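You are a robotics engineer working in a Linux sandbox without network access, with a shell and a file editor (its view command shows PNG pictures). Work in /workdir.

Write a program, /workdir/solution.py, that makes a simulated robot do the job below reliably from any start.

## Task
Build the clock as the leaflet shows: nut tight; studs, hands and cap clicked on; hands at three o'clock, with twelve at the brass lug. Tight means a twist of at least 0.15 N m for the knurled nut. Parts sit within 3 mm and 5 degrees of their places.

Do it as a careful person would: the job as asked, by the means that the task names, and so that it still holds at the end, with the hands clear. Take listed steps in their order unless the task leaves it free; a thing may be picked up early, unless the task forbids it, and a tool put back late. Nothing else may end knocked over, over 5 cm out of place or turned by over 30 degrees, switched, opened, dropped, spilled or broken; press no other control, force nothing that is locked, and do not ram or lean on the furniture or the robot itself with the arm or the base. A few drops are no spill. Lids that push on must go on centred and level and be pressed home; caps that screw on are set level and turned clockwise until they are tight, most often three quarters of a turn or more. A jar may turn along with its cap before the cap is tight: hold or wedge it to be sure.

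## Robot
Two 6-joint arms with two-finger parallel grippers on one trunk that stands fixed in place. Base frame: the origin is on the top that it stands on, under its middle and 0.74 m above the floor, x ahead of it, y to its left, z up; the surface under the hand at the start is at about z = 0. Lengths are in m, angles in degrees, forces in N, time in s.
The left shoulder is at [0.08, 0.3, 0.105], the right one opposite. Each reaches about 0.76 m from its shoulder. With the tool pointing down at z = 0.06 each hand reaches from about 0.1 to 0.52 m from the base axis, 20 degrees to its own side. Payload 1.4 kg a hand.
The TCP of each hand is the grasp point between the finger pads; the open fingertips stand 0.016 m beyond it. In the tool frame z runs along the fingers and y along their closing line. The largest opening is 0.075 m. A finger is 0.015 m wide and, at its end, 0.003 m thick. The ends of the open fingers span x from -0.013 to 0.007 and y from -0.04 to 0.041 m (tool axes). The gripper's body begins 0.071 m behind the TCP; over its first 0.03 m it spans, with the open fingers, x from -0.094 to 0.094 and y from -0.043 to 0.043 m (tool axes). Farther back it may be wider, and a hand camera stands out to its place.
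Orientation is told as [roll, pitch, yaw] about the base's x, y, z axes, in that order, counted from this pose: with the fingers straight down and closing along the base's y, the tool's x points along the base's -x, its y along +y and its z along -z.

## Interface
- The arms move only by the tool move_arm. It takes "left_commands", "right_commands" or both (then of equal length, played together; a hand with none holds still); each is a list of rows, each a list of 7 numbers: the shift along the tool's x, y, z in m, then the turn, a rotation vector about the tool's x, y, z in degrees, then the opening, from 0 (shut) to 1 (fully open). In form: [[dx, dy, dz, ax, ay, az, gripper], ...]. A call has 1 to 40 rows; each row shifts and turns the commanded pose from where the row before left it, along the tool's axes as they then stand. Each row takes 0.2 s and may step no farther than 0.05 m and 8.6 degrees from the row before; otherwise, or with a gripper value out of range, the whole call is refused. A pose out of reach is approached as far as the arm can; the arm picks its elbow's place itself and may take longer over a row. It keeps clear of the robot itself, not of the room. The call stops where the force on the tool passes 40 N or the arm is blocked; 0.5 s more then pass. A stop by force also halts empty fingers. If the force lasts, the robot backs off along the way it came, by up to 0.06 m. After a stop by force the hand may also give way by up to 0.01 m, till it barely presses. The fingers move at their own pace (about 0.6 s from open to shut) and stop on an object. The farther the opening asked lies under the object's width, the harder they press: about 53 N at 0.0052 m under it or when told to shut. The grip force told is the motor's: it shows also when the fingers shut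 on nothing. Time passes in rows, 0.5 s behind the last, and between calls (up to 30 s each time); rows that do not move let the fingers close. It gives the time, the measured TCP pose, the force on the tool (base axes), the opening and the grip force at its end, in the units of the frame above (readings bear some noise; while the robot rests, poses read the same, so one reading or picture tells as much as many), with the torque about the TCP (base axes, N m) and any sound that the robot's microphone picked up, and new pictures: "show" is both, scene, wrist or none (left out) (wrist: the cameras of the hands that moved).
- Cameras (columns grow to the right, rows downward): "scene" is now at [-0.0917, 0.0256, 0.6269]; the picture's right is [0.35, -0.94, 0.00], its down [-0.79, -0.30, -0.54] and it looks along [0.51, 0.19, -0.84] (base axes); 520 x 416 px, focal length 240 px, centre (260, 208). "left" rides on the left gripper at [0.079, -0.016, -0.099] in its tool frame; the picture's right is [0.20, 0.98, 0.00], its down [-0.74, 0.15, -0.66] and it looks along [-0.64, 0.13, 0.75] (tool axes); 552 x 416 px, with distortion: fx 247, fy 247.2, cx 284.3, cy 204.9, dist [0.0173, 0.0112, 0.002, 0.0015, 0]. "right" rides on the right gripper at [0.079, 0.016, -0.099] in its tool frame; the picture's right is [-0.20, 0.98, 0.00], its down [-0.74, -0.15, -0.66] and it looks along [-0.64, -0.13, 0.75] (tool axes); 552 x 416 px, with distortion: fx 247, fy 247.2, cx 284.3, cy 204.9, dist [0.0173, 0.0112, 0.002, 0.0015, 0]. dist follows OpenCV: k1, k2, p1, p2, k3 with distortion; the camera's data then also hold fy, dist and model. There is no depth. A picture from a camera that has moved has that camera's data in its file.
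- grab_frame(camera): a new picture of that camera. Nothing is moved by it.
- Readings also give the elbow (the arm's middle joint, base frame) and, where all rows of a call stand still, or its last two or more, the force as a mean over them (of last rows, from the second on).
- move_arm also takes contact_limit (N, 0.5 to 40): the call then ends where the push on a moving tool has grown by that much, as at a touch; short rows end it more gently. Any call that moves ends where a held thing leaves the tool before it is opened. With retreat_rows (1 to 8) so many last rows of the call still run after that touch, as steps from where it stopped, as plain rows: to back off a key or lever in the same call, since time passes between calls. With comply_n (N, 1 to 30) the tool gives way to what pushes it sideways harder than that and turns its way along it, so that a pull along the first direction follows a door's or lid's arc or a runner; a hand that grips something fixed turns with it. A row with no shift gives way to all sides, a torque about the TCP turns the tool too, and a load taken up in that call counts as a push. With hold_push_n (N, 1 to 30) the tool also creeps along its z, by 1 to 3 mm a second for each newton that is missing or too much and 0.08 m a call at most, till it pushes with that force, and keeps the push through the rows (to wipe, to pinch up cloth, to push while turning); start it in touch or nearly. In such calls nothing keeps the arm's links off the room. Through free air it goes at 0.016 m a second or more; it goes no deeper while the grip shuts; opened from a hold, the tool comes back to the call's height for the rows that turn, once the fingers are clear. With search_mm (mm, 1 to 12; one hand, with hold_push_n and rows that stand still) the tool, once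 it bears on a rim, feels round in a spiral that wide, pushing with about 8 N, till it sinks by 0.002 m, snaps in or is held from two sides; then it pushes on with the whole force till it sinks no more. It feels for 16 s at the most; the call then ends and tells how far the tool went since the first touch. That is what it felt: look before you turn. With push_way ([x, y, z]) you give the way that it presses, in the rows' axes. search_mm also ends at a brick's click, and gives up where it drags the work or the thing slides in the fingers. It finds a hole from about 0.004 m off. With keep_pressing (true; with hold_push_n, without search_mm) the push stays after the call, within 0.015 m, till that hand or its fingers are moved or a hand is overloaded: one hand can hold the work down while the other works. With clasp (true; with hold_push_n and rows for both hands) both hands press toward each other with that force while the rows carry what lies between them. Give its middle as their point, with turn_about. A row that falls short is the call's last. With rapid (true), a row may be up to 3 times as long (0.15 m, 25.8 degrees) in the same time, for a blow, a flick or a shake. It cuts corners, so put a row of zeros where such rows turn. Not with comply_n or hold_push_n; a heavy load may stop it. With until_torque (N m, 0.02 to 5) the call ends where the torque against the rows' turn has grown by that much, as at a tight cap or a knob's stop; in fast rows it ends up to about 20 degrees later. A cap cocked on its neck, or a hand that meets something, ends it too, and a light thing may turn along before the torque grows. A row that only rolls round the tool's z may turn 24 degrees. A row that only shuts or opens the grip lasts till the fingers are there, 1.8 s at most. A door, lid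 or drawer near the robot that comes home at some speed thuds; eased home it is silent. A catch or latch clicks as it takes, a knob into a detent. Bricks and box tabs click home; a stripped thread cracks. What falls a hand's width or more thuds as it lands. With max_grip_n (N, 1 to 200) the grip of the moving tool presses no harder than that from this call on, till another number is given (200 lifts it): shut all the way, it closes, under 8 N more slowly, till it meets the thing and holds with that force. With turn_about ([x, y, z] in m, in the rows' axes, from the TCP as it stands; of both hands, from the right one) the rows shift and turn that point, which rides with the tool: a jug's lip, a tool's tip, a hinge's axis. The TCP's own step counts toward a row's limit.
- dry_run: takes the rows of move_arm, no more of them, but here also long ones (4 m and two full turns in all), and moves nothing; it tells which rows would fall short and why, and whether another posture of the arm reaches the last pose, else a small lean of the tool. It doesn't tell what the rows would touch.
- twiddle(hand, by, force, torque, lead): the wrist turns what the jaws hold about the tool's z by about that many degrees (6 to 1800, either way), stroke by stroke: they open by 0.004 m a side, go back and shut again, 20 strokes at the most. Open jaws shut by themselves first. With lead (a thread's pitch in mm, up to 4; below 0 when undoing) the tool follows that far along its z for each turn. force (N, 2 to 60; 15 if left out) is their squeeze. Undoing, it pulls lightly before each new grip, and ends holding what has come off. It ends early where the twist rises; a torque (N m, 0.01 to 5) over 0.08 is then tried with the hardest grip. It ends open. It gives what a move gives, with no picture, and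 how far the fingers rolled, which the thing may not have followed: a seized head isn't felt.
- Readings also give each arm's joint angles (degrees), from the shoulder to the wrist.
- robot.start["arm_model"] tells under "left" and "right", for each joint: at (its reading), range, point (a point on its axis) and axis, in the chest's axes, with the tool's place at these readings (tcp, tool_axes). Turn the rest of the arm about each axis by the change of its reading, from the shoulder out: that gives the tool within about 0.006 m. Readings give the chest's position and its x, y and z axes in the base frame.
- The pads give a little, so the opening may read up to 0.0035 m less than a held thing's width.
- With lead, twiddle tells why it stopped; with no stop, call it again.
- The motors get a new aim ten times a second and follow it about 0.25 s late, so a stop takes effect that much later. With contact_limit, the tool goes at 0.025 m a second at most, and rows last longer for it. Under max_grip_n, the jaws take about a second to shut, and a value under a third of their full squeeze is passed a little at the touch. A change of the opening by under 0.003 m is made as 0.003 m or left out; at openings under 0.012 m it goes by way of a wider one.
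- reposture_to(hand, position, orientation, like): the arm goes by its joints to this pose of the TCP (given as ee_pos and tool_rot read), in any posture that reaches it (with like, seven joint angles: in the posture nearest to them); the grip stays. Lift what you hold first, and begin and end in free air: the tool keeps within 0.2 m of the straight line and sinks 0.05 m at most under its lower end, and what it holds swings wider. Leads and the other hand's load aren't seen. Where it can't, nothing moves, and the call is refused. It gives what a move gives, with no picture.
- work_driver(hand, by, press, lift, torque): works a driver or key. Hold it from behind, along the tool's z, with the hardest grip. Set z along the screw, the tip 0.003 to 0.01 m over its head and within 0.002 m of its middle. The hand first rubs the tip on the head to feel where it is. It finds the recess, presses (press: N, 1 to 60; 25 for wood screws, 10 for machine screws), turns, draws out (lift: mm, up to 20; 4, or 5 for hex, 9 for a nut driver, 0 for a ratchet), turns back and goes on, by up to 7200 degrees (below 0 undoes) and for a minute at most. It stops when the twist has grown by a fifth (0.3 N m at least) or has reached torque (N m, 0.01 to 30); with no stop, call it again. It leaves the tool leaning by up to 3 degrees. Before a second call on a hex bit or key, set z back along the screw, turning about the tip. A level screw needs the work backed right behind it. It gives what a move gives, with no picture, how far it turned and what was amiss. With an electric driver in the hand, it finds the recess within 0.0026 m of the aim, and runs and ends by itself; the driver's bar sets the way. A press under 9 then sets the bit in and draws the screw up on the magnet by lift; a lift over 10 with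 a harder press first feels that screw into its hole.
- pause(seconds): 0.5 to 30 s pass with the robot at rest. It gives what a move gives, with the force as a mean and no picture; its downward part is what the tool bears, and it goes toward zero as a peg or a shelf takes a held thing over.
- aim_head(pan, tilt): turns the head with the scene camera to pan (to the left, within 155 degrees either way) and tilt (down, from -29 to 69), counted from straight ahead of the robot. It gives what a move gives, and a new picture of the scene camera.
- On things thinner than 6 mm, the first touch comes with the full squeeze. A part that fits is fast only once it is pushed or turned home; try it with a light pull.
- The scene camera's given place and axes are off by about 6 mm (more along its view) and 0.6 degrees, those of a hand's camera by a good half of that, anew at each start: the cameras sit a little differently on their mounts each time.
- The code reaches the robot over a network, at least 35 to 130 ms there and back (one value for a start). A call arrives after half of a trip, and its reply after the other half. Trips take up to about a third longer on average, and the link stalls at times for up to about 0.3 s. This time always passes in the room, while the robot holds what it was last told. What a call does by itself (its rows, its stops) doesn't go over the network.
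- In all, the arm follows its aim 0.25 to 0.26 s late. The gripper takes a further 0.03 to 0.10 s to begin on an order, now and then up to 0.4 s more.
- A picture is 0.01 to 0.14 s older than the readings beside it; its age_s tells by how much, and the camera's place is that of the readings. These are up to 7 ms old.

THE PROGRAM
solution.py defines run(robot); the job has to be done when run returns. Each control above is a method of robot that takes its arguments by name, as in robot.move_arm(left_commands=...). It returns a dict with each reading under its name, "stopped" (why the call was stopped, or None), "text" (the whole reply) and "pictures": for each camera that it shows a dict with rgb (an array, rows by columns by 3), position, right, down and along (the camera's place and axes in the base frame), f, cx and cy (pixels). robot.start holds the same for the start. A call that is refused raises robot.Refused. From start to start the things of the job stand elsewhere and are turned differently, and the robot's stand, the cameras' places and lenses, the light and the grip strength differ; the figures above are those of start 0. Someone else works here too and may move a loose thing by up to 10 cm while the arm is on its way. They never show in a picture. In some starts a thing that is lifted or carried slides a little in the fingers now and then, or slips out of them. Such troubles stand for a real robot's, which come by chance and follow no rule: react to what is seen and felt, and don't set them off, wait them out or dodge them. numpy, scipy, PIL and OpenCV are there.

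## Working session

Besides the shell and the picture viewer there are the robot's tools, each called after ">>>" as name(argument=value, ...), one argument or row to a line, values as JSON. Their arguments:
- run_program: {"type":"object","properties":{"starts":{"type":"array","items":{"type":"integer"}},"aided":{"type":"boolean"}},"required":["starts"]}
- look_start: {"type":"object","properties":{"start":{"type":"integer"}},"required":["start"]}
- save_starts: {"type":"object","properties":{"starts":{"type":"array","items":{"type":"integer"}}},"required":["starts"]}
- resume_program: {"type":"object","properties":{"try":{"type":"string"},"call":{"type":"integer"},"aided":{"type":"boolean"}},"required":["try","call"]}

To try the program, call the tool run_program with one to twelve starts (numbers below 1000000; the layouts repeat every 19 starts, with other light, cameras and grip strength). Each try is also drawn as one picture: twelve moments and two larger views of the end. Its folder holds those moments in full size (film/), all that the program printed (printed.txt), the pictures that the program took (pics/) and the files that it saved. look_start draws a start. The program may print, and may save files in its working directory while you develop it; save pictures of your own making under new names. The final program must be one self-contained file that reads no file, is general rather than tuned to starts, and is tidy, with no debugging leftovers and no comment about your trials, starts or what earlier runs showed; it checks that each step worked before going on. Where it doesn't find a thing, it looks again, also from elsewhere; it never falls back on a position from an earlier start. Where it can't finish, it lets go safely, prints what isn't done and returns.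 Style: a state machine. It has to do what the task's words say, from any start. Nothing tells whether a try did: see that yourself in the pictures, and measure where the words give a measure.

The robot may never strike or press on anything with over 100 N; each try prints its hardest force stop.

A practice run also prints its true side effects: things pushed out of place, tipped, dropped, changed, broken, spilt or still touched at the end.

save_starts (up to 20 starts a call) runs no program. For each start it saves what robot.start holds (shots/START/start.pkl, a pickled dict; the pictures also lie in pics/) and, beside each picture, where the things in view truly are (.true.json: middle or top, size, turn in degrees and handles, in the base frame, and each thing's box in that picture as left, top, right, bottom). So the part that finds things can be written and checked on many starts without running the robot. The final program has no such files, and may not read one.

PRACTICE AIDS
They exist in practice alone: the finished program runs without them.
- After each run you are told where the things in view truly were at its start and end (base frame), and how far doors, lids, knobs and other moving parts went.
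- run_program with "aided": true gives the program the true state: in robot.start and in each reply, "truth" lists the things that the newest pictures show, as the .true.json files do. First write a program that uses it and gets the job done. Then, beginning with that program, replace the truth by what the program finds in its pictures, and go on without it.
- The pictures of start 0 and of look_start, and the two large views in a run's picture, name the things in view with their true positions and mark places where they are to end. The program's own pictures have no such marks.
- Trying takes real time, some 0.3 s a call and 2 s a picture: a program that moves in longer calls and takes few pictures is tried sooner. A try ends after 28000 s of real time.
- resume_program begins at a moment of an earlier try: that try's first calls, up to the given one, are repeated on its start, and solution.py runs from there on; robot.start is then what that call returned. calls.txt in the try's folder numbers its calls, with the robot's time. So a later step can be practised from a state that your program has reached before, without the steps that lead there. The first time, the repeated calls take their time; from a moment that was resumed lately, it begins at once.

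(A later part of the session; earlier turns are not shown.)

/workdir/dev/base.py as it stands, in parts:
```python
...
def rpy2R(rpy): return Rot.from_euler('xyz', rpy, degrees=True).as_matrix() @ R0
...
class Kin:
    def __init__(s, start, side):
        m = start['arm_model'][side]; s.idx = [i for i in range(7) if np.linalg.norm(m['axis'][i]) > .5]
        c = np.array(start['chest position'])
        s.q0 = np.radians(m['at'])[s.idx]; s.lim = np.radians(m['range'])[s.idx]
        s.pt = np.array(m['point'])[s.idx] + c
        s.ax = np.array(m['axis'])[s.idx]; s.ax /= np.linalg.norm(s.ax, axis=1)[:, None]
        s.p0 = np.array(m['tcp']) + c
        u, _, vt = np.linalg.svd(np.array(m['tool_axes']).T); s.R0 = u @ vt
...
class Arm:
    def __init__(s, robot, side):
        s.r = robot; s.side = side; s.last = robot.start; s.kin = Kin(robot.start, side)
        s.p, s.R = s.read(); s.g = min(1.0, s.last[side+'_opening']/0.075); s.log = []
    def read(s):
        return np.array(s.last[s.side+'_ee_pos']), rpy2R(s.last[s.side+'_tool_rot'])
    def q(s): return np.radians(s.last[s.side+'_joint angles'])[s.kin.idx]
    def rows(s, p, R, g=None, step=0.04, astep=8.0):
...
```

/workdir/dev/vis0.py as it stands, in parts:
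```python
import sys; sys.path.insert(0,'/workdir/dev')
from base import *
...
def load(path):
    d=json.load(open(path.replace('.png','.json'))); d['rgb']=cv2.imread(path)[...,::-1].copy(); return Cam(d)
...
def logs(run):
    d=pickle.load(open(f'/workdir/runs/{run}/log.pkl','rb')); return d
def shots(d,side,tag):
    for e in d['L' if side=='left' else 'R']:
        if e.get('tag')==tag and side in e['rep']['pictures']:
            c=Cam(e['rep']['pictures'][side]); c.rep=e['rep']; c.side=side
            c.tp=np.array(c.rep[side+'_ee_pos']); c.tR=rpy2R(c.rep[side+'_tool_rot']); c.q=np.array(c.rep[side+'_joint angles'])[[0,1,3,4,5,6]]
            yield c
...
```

View /workdir/pics/a.png

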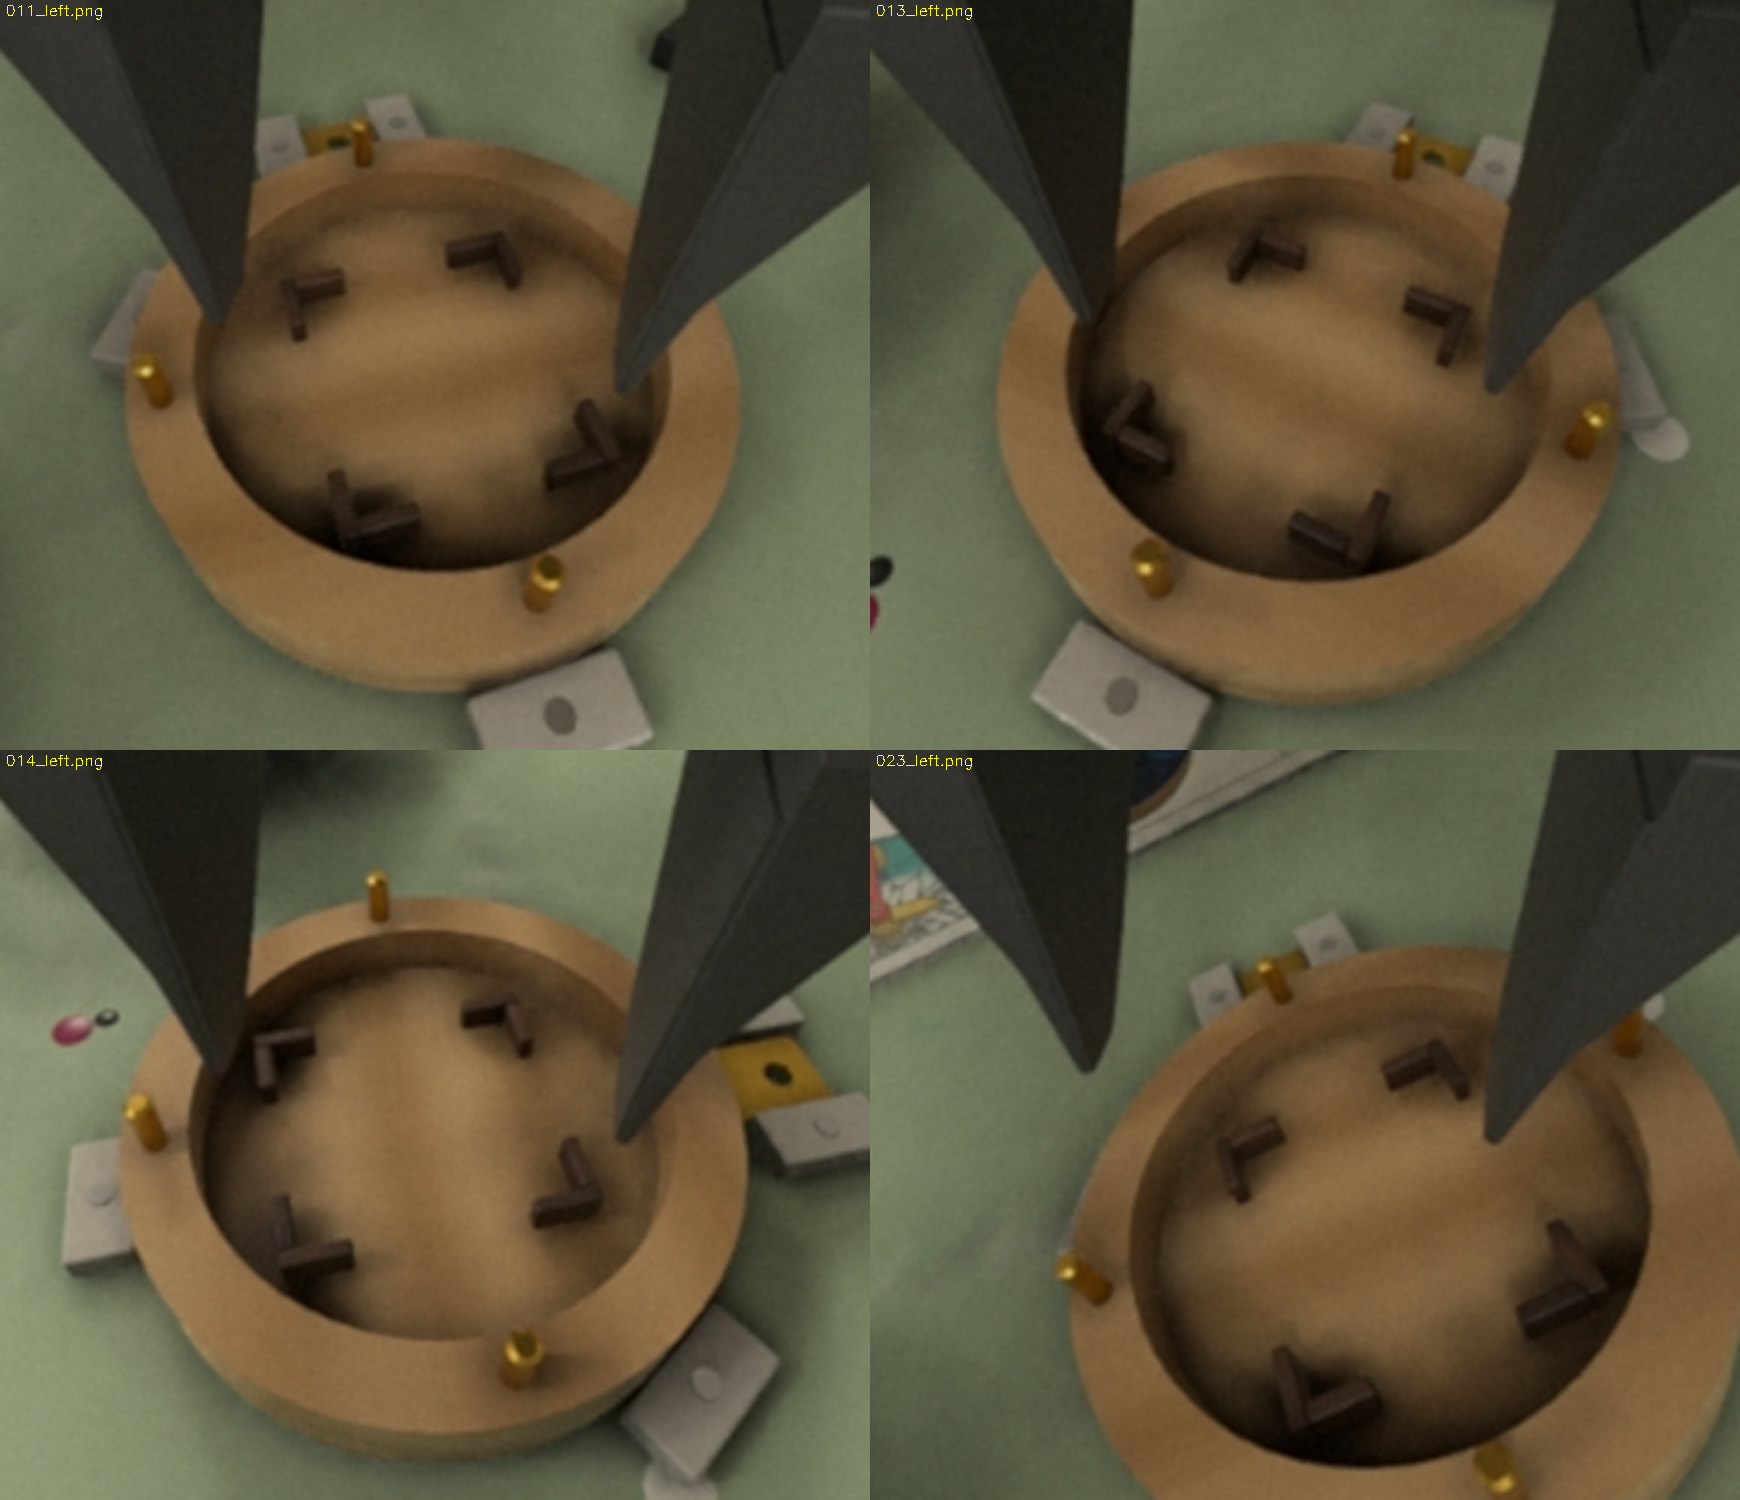

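```bash
mkdir -p /workdir/src; cd /workdir; cat > src/a_geom.py <<'EOF'
from collections import namedtuple

import cv2
import numpy as np
from scipy.optimize import least_squares
from scipy.spatial.transform import Rotation

MM = 0.001
DEG = np.pi / 180
TOOL_DOWN = np.diag([-1.0, 1.0, -1.0])


# ---------------------------------------------------------------- geometry

def rotation(vector):
    return cv2.Rodrigues(np.asarray(vector, float))[0]


def rotation_vector(matrix):
    return Rotation.from_matrix(matrix[:3, :3]).as_rotvec()


def frame(place=(0, 0, 0), axes=np.eye(3)):
    pose = np.eye(4)
    pose[:3, :3], pose[:3, 3] = axes, place
    return pose


def shift(x=0.0, y=0.0, z=0.0):
    return frame((x, y, z))


def turn(x=0.0, y=0.0, z=0.0):
    return frame(axes=rotation((x, y, z)))


def inverse(pose):
    return frame(-pose[:3, :3].T @ pose[:3, 3], pose[:3, :3].T)


def carry(pose, points):
    return np.asarray(points, float) @ pose[:3, :3].T + pose[:3, 3]


def nudge(pose, step):
    """The pose shifted by step[:3] and turned by step[3:], both in its own axes."""
    return pose @ frame(step[:3], rotation(step[3:]))


def difference(start, end):
    """The step that nudges start to end."""
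    between = inverse(start) @ end
    return np.r_[between[:3, 3], rotation_vector(between)]


def heading(pose):
    return np.arctan2(pose[1, 0], pose[0, 0])


def wrap(angle, period=2 * np.pi):
    return (angle + period / 2) % period - period / 2


def norm(vector):
    return float(np.linalg.norm(vector))


def square_up(columns):
    u, _, vt = np.linalg.svd(np.array(columns, float).T)
    return u @ vt

EOF
cat > src/b_vision.py <<'EOF'

# ---------------------------------------------------------------- pictures

class Picture:
    """One camera picture, colour-balanced on the green table top, with its lens and pose."""

    def __init__(self, data):
        self.pose = frame(data['position'], square_up([data['right'], data['down'], data['along']]))
        self.focal = np.array([data['f'], data.get('fy', data['f'])], float)
        self.middle = np.array([data['cx'], data['cy']]) - 0.5
        self.lens = np.array(data.get('dist', [0] * 5), float)
        raw = np.asarray(data['rgb'], np.float32)
        self.height, self.width = raw.shape[:2]
        self.rgb = cv2.GaussianBlur(raw * self._balance(raw), (0, 0), 0.6)
        self.cover = []
        self._slopes = None

    @staticmethod
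    def _balance(raw):
        pixels = cv2.blur(raw, (5, 5))[::4, ::4].reshape(-1, 3) + 1
        tint = np.log(pixels[:, [0, 2]] / pixels[:, [1]])
        green = (pixels[:, 1] > 45) & (tint.sum(1) < -0.25) & (tint.max(1) < 0.02) & (tint.min(1) > -0.55)
        if green.sum() < 200:
            return np.ones(3, np.float32)
        return (PAINT['table'] / np.median(pixels[green] / pixels[green][:, [1]], 0)
                / np.percentile(pixels[green, 1], 70)).astype(np.float32)

    def project(self, points):
        local = (np.asarray(points, float) - self.pose[:3, 3]) @ self.pose[:3, :3]
        x, y = np.moveaxis(local[..., :2] / np.maximum(local[..., 2:], 0.005), -1, 0)
        k1, k2, p1, p2, k3 = self.lens
        r2 = np.minimum(x * x + y * y, 4)
        gain = 1 + r2 * (k1 + r2 * (k2 + r2 * k3))
        return np.stack([x * gain + 2 * p1 * x * y + p2 * (r2 + 2 * x * x),
                         y * gain + 2 * p2 * x * y + p1 * (r2 + 2 * y * y)], -1) * self.focal + self.middle

    def on_plane(self, pixels, z):
        """Where the rays through these pixels meet the level plane at height z."""
        flat = (np.asarray(pixels, float).reshape(-1, 1, 2) - self.middle) / self.focal
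        flat = cv2.undistortPoints(flat, np.eye(3), self.lens).reshape(-1, 2)
        rays = np.c_[flat, np.ones(len(flat))] @ self.pose[:3, :3].T
        return self.pose[:3, 3] + rays * ((z - self.pose[2, 3]) / np.minimum(rays[:, 2:], -1e-3))

    def inside(self, pixels, border=3):
        return ((pixels >= border) & (pixels < [self.width - border, self.height - border])).all(-1)

    def sample(self, pixels, image=None):
        grid = pixels.astype(np.float32)
        return cv2.remap(self.rgb if image is None else image, grid[..., 0], grid[..., 1],
                         cv2.INTER_LINEAR, borderMode=cv2.BORDER_REPLICATE)

    def slopes(self):
        """Colour gradients along columns and rows, relative to the local brightness."""
        if self._slopes is None:
            soft = cv2.GaussianBlur(self.rgb, (0, 0), 1.2)
            level = soft.mean(2, keepdims=True) + 8
            self._slopes = np.dstack([np.gradient(soft, axis=1), np.gradient(soft, axis=0)]) / level
        return self._slopes


# ---------------------------------------------------------------- fitting models to pictures

Solid = namedtuple('Solid', 'corners paint around', defaults=(None,))
Edges = namedtuple('Edges', 'points pixels normals probes paints')
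Fit = namedtuple('Fit', 'pose quality count weight')


def fill(mask, outline, value):
    cv2.fillConvexPoly(mask, np.round(np.clip(outline, -3000, 3000) * 16).astype(np.int32), value, shift=4)


def silhouette(picture, points):
    pixels = picture.project(points)
    order = cv2.convexHull(pixels.astype(np.float32), returnPoints=False)[:, 0]
    return order, pixels[order]


def cover_mask(picture):
    """Pixels that the gripper hides, or may hide."""
    mask = np.zeros((picture.height, picture.width), np.uint8)
    for points in picture.cover:
        fill(mask, silhouette(picture, points)[1], 1)
    return cv2.dilate(mask, np.ones((7, 7), np.uint8)) > 0


def colour_probe(inner, outer):
    """Weights on R, G, B that give about 1 for the step between two paints, whatever the light."""
    lighter = np.clip(np.log(inner.sum() / outer.sum()), -1, 1)
    probe = inner / norm(inner) - outer / norm(outer) + 0.12 * lighter
    return probe * ((inner + outer).mean() / 2 + 8) / (probe @ (inner - outer))


def visible_edges(picture, solids, pose, ground='table', spacing=2.0):
    """Points on the outlines of convex solids, painted in their order, with the colour step at each."""
    labels = np.zeros((picture.height, picture.width), np.uint8)
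    outlines = []
    for number, solid in enumerate(solids, 1):
        order, outline = silhouette(picture, carry(pose, solid.corners))
        fill(labels, outline, number)
        outlines.append((solid.corners[order], outline))
    if picture.cover:
        labels[cover_mask(picture)] = 255
    paints = [ground] + [solid.paint for solid in solids]
    found = []
    for number, (solid, (corners, outline)) in enumerate(zip(solids, outlines), 1):
        if solid.paint is None:
            continue
        sides = np.roll(outline, -1, 0) - outline
        lengths = np.hypot(*sides.T) + 1e-9
        ends = np.cumsum(lengths)
        along = np.arange(spacing / 2, min(ends[-1], 3000), spacing)
        side = np.searchsorted(ends, along)
        share = (1 - (ends[side] - along) / lengths[side])[:, None]
        points = corners[side] * (1 - share) + np.roll(corners, -1, 0)[side] * share
        normals = sides[side, ::-1] * [1, -1] / lengths[side, None]
        pixels = picture.project(carry(pose, points))
        shown = picture.inside(pixels, 4)
        points, pixels, normals = points[shown], pixels[shown], normals[shown]
        inner, outer = (labels[tuple(np.round(pixels + reach * normals).astype(int).T[::-1])] for reach in (-1, 2))
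        for behind in np.unique(outer[(inner == number) & (outer < number)]):
            other = solid.around or paints[behind]
            if other is not None and other != solid.paint:
                pick = (inner == number) & (outer == behind)
                probe = colour_probe(PAINT[solid.paint], PAINT[other])
                found.append((points[pick], pixels[pick], normals[pick], np.tile(probe, (pick.sum(), 1)),
                              np.full(pick.sum(), number - 1)))
    if not found:
        return None
    return Edges(*map(np.concatenate, zip(*found)))


def edge_offsets(picture, edges, pixels, window):
    """How far along its normal each edge lies from where it is expected, and how plain it is."""
    steps = np.arange(-2 * window - 2, 2 * window + 2.1, 0.5)
    colours = picture.sample(pixels[:, None] + steps[:, None] * edges.normals[:, None])
    profile = np.einsum('nsc,nc->ns', colours, edges.probes)
    level = colours.mean(2)
    step = profile[:, :-4] - profile[:, 4:]
    before, here, after = step[:, :-2], step[:, 1:-1], step[:, 2:]
    strength = here / ((level[:, 1:-5] + level[:, 5:-1]) / 2 + 8)
    where = steps[3:-3] + 0.25 * (before - after) / np.minimum(before + after - 2 * here, -1e-6)
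    plain = np.where((here >= before) & (here > after), np.clip(strength / 0.4, 0, 1), 0)
    best = np.argmax(plain ** 2 * np.exp(-0.5 * np.minimum((where / window) ** 2, 50)), 1)
    rows = np.arange(len(best))
    return np.clip(where[rows, best], -50, 50), plain[rows, best]


def slide(picture, edges, reach):
    """The shift in the picture, within reach pixels, that best lays the edges on it, and its score."""
    slopes = np.pad(picture.slopes(), ((reach, reach), (reach, reach), (0, 0)))
    total = np.zeros((2 * reach + 1, 2 * reach + 1), np.float32)
    chosen = np.arange(0, len(edges.pixels), 1 + len(edges.pixels) // 250)
    for i in chosen:
        column, row = np.round(edges.pixels[i]).astype(int)
        weights = -np.outer(edges.normals[i], edges.probes[i]).ravel().astype(np.float32)
        total += np.clip(slopes[row:row + 2 * reach + 1, column:column + 2 * reach + 1] @ weights / 0.14, 0, 1)
    row, column = np.unravel_index(total.argmax(), total.shape)
    return np.array([column - reach, row - reach], float), total.max() / len(chosen)


def fit_model(picture, solids, guess, spread, reach=0, ground='table'):
    """The pose of a model, near a guess that may be off by spread (three shifts, three turns)."""
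    spread = np.asarray(spread, float)
    step = np.zeros(6)

    def linearise(edges):
        pixels = picture.project(carry(nudge(guess, step * spread), edges.points))
        moved = [picture.project(carry(nudge(guess, (step + 0.01 * unit) * spread), edges.points))
                 for unit in np.eye(6)]
        return pixels, np.stack(moved, -1) / 0.01 - pixels[..., None] / 0.01

    if reach:
        edges = visible_edges(picture, solids, guess, ground)
        if edges is None:
            return Fit(guess, 0.0, 0, np.zeros((6, 6)))
        offset, _ = slide(picture, edges, reach)
        motion = linearise(edges)[1].mean(0)
        step = motion.T @ np.linalg.solve(motion @ motion.T + 0.25 * np.eye(2), offset)
    for window in (4, 3, 2, 1.5, 1, 1):
        edges = visible_edges(picture, solids, nudge(guess, step * spread), ground)
        if edges is None:
            return Fit(guess, 0.0, 0, np.zeros((6, 6)))
        pixels, motion = linearise(edges)
        offsets, plain = edge_offsets(picture, edges, pixels, window)
        rates = np.einsum('nk,nkj->nj', edges.normals, motion)
        change = np.zeros(6)
        for _ in range(5):
            misfit = offsets - rates @ change
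            weights = plain ** 2 / (1 + (misfit / (0.6 * window)) ** 2) ** 2
            weight = rates.T * weights @ rates
            change = np.linalg.solve(weight + np.eye(6), rates.T @ (weights * offsets) - step)
        step = step + change
    quality = float(np.mean(np.minimum(1.5 * plain, 1) * (np.abs(misfit) < 1.2)))
    return Fit(nudge(guess, step * spread), quality, len(plain), weight / np.outer(spread, spread))

EOF
cat > dev/core.py <<'EOF'
import sys,pickle,json,glob,os
sys.path.insert(0,'/workdir/dev')
def _load(*names):
    for n in names: exec(compile(open(f'/workdir/src/{n}.py').read(),f'/workdir/src/{n}.py','exec'),globals())
_load(*sorted(os.path.basename(f)[:-3] for f in glob.glob('/workdir/src/*.py')))
np.set_printoptions(suppress=True,linewidth=200,precision=4)
from base import rpy2R, R2rpy, Kin as OldKin
def save(name,im): cv2.imwrite('/workdir/pics/'+name,np.ascontiguousarray(np.clip(im,0,255).astype(np.uint8)[...,::-1]))
def grid(ims,cols):
    ims=list(ims); h=max(i.shape[0] for i in ims); w=max(i.shape[1] for i in ims)
    ims=[cv2.copyMakeBorder(i,0,h-i.shape[0],0,w-i.shape[1],0) for i in ims]
    while len(ims)%cols: ims.append(np.zeros_like(ims[0]))
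    return np.vstack([np.hstack(ims[i:i+cols]) for i in range(0,len(ims),cols)])
def logs(run): return pickle.load(open(f'/workdir/runs/{run}/log.pkl','rb'))
def shots(d,side,tag):
    for e in d['L' if side=='left' else 'R']:
        if e.get('tag')==tag and side in e['rep']['pictures']:
            r=e['rep']; c=Picture(r['pictures'][side]); c.rep=r; c.side=side
            c.tool=frame(r[side+'_ee_pos'],rpy2R(r[side+'_tool_rot'])); c.q=np.radians(r[side+'_joint angles'])[[0,1,3,4,5,6]]; c.opening=r[side+'_opening']
            yield c
def overlay(pic,items,scale=3,box=None,pad=15,rot=True,ground='table'):
    "items: list of (solids,pose)"
    im=cv2.resize(np.clip(pic.rgb*1.15,0,255).astype(np.uint8),None,fx=scale,fy=scale,interpolation=cv2.INTER_CUBIC); allp=[]
    for solids,pose in items:
        e=visible_edges(pic,solids,pose,ground)
        if e is None: continue
        o,pl=edge_offsets(pic,e,e.pixels,1); allp.append(e.pixels)
        for u,oo,p in zip(e.pixels,o,pl):
            col=(0,255,255) if abs(oo)<0.6 and p>0.4 else (255,255,0) if abs(oo)<1.2 and p>0.4 else (255,0,255)
            cv2.circle(im,tuple(np.round(((u+.5)*scale-.5)*16).astype(int)),12,col,-1,cv2.LINE_AA,4)
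    if box is None and allp:
        a=np.concatenate(allp); box=np.r_[a.min(0)-pad,a.max(0)+pad]
    if box is not None:
        b=(np.maximum(box,0)*scale).astype(int); im=im[b[1]:b[3],b[0]:b[2]]
    return np.ascontiguousarray(im[::-1,::-1] if rot else im)
def topview(pic,pose,z,half,res=0.0003):
    n=int(half/res); a=-np.arange(-n,n+1)*res
    X,Y=np.meshgrid(a,a,indexing='ij')
    return pic.sample(pic.project(carry(pose,np.stack([X,Y,np.full_like(X,z)],-1))))
EOF
cat > src/c_models.py <<'EOF'

# ---------------------------------------------------------------- what the things look like (sizes in mm)

PAINT = {name: np.array(rgb, float) for name, rgb in dict(
    table=(118, 135, 103), wood=(165, 122, 75), floor=(120, 88, 52), dark=(55, 38, 28), grey=(150, 143, 135),
    brass=(150, 105, 30), black=(42, 42, 40), blue=(22, 50, 85), board=(100, 68, 45), white=(195, 190, 180),
    red=(175, 45, 38), yellow=(185, 140, 35)).items()}


def prism(outline, low, high):
    return np.vstack([np.c_[outline, np.full(len(outline), z)] for z in (low, high)]) * MM


def ring(radius, x=0.0, y=0.0):
    angles = np.linspace(0, 2 * np.pi, 96 if radius > 20 else 32, endpoint=False)
    return np.c_[x + radius * np.cos(angles), y + radius * np.sin(angles)]


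def cylinder(radius, low, high, x=0.0, y=0.0):
    return prism(ring(radius, x, y), low, high)


def block(x0, x1, y0, y1, low, high):
    return prism([(x0, y0), (x1, y0), (x1, y1), (x0, y1)], low, high)


def gripper_cover(opening):
    """Convex pieces round the fingers and the gripper's body, in the tool frame."""
    pieces = [block(-90, 20, -65, 65, -100, -58)]
    sections = [(15.5, -6, 3.8), (0, -20, 7), (-12, -30, 9), (-30, -46, 16), (-60, -60, 27)]
    for side in (-1, 1):
        for pair in zip(sections, sections[1:]):
            pieces.append(np.array([(x, side * (opening / 2 / MM + y), z) for z, far, thick in pair
                                    for x in (7, far) for y in (0, thick)]) * MM)
    return pieces

EOF
cat > dev/t1.py <<'EOF'
from core import *
def case_model(R=72,r=56,h=26,pr=64):
    S=[Solid(cylinder(R,0,h),'wood'),Solid(cylinder(r,h,h),'floor')]
    for x,y in ((pr,0),(-pr,0),(0,pr),(0,-pr)): S.append(Solid(cylinder(2.5,h,41,x,y),'brass'))
    return S
import time
ims=[];tops=[]
for run in ['005_start0','005_start7']:
    d=logs(run); T={t['name']:t for t in d['start']['truth']}
    c=np.array(T['clock case']['centre'])-[0.02,0,0]; c[2]=0
    for k,p in enumerate(shots(d,'left','case')):
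        p.cover=[carry(p.tool,x) for x in gripper_cover(p.opening)]
        t=time.time(); f=fit_model(p,case_model(),frame(c),[.01,.01,.01,.05,.05,.05],reach=35)
        print(run,k,round(f.quality,2),f.count,difference(frame(c),f.pose)/[MM,MM,MM,DEG,DEG,DEG],round(time.time()-t,2))
        if k in (1,3,5): ims.append(overlay(p,[(case_model(),f.pose)],2.5))
save('a.png',grid(ims,3))
EOF
cd dev; python t1.py
```

```text
005_start0 0 0.87 535 [ 1.1783 -3.9708 -3.7486 -0.0957 -1.5447 -1.1715] 0.07
005_start0 1 0.9 503 [ 0.6543 -4.624  -4.2555 -0.0993 -0.4696 -1.3664] 0.04
005_start0 2 0.88 516 [ 1.3267 -2.8144 -3.6658 -0.3429 -0.4993 -0.9881] 0.04
005_start0 3 0.68 521 [ 1.2615 -1.7797 -2.0516 -0.8582  0.3743 -1.2667] 0.04
005_start0 4 0.85 511 [ 0.6621 -5.1748 -3.8857 -0.0758 -0.4685 -1.3955] 0.04
005_start0 5 0.86 506 [-1.5942 -5.5784 -3.7193 -0.6989  0.2937 -1.0851] 0.04
005_start0 6 0.85 491 [-3.2244 -5.2852 -4.1176 -1.3247  0.1377 -1.3719] 0.04
005_start0 7 0.88 510 [ 0.7652 -5.3882 -3.7919  0.012  -0.6277 -0.9021] 0.04
005_start0 8 0.9 468 [ 2.948  -5.9327 -2.3849 -0.0136 -0.6204 -1.115 ] 0.04
005_start0 9 0.88 529 [-0.9083 -2.8199 -3.5086 -0.841  -1.4987 -1.4378] 0.04
005_start0 10 0.83 617 [ 0.3745 -2.4125 -3.4893  0.3545  0.0529 -1.1505] 0.04
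005_start0 11 0.82 606 [ 0.1676 -5.5419 -3.1674 -0.8478 -0.5242 -1.0161] 0.04
005_start7 0 0.83 563 [ 0.794   6.1337  3.8257  1.5432 -2.1018 -5.3072] 0.04
005_start7 1 0.73 537 [-1.5221  2.6908  3.2911  1.1119 -0.4709 -1.1958] 0.04
005_start7 2 0.82 541 [-2.2385  1.328   3.3077  0.9584 -0.7647 -5.2434] 0.04
005_start7 3 0.67 541 [-2.3481 -3.6787  4.0441  1.1772  0.0238  0.0321] 0.04
005_start7 4 0.83 534 [-1.6616  2.5159  3.3389  1.2283 -0.4529 -5.6298] 0.04
005_start7 5 0.8 531 [ 2.4843  3.0608  3.8458  0.5025 -0.1001 -5.1939] 0.04
005_start7 6 0.82 524 [ 5.0668 -0.0173  3.404  -0.6324 -0.2476 -5.6009] 0.04
005_start7 7 0.84 529 [-0.0451  3.4147  3.4361  1.2202 -0.4119 -5.3904] 0.04
005_start7 8 0.86 486 [ 0.1846  3.1511  0.8608  2.5146 -1.5333 -4.9548] 0.04
005_start7 9 0.77 623 [-2.6292  5.9076  6.6254  2.3463  0.9936 -5.4488] 0.04
005_start7 10 0.67 641 [ 2.0075  3.3556  1.627   0.0198 -2.0883 -2.294 ] 0.04
```

View /workdir/pics/a.png

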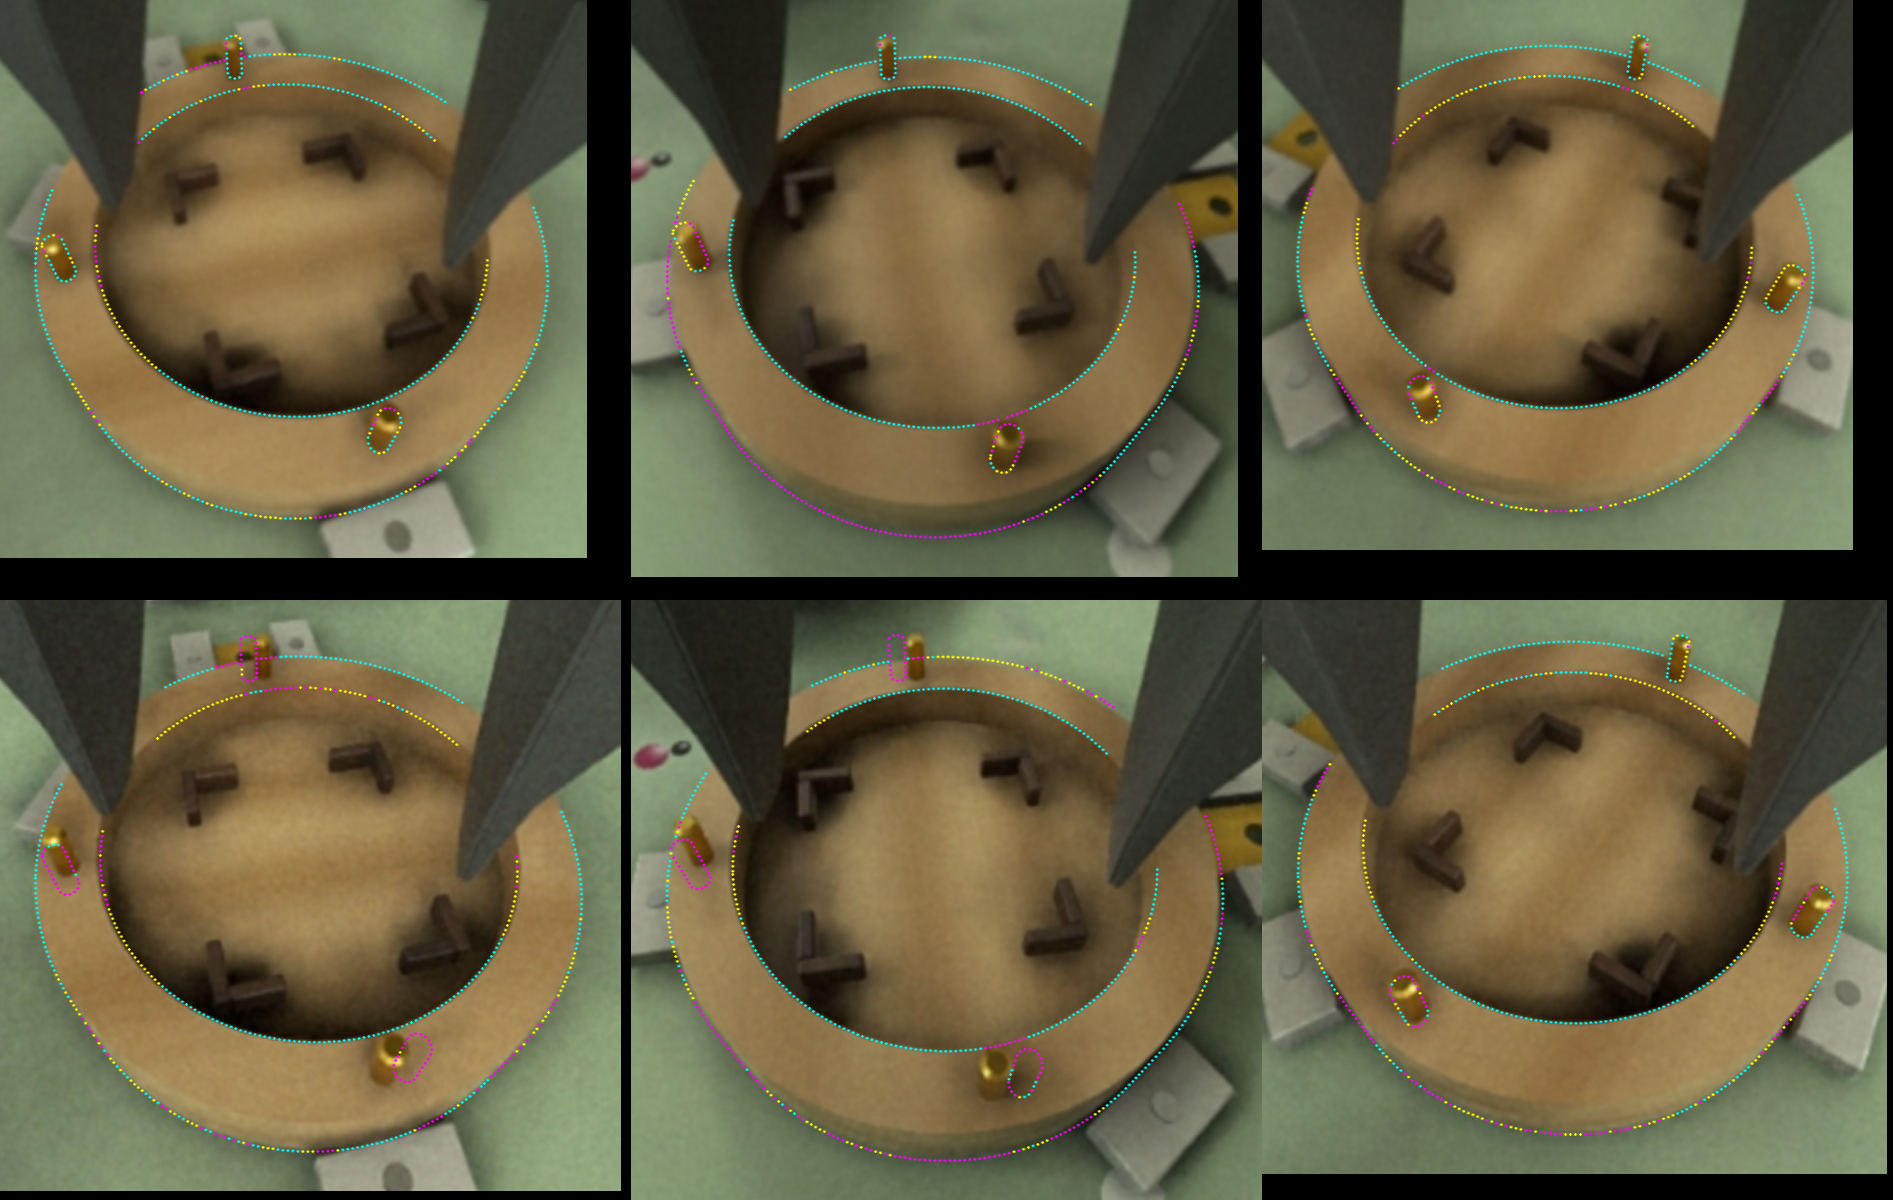

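```bash
cd /workdir/dev; cat > t1.py <<'EOF'
from core import *
def case_model(R=72,r=55.5,h=26,pr=64):
    S=[Solid(cylinder(R,h,h),'wood'),Solid(cylinder(r,h,h),'floor')]
    for x,y in ((pr,0),(-pr,0),(0,pr),(0,-pr)): S.append(Solid(cylinder(2.5,h,41,x,y),'brass'))
    return S
views=[]
for run in ['005_start0','005_start7','005_start1','005_start3']:
    d=logs(run); T={t['name']:t for t in d['start']['truth']}
    c=np.array(T['clock case']['centre'])-[0.02,0,0]; c[2]=0
    for k,p in enumerate(shots(d,'left','case')):
        p.cover=[carry(p.tool,x) for x in gripper_cover(p.opening)]
        f=max((fit_model(p,case_model(),frame(c)@turn(z=a*DEG),[.01,.01,.01,.03,.03,.03],reach=35) for a in (-6,-3,0,3,6)),key=lambda f:f.quality)
        views.append((p,f.pose))
ims=[]
for z in (0.006,0.009,0.012,0.015):
    st=[]
    for p,pose in views:
        t=topview(p,pose,z,0.118,0.00025); n=int(0.118/0.00025); a=-np.arange(-n,n+1)*0.00025
        X,Y=np.meshgrid(a,a,indexing='ij'); uv=p.project(carry(pose,np.stack([X,Y,np.full_like(X,z)],-1)))
        m=p.sample(uv,cover_mask(p).astype(np.float32))>0; t[m|~p.inside(uv)]=np.nan; st.append(t.astype(np.float16))
    st=np.array(st[::2]); im=np.nan_to_num(np.nanmean(st,0,dtype=np.float32))*1.3
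    for v in range(-110,111,10):
        i=n-int(v*4); im[i,::8]=255; im[::8,i]=255
    ims.append(im)
save('a.png',grid(ims,2))
EOF
python t1.py 2>&1 | tail -3
```

```text
(no output)
```

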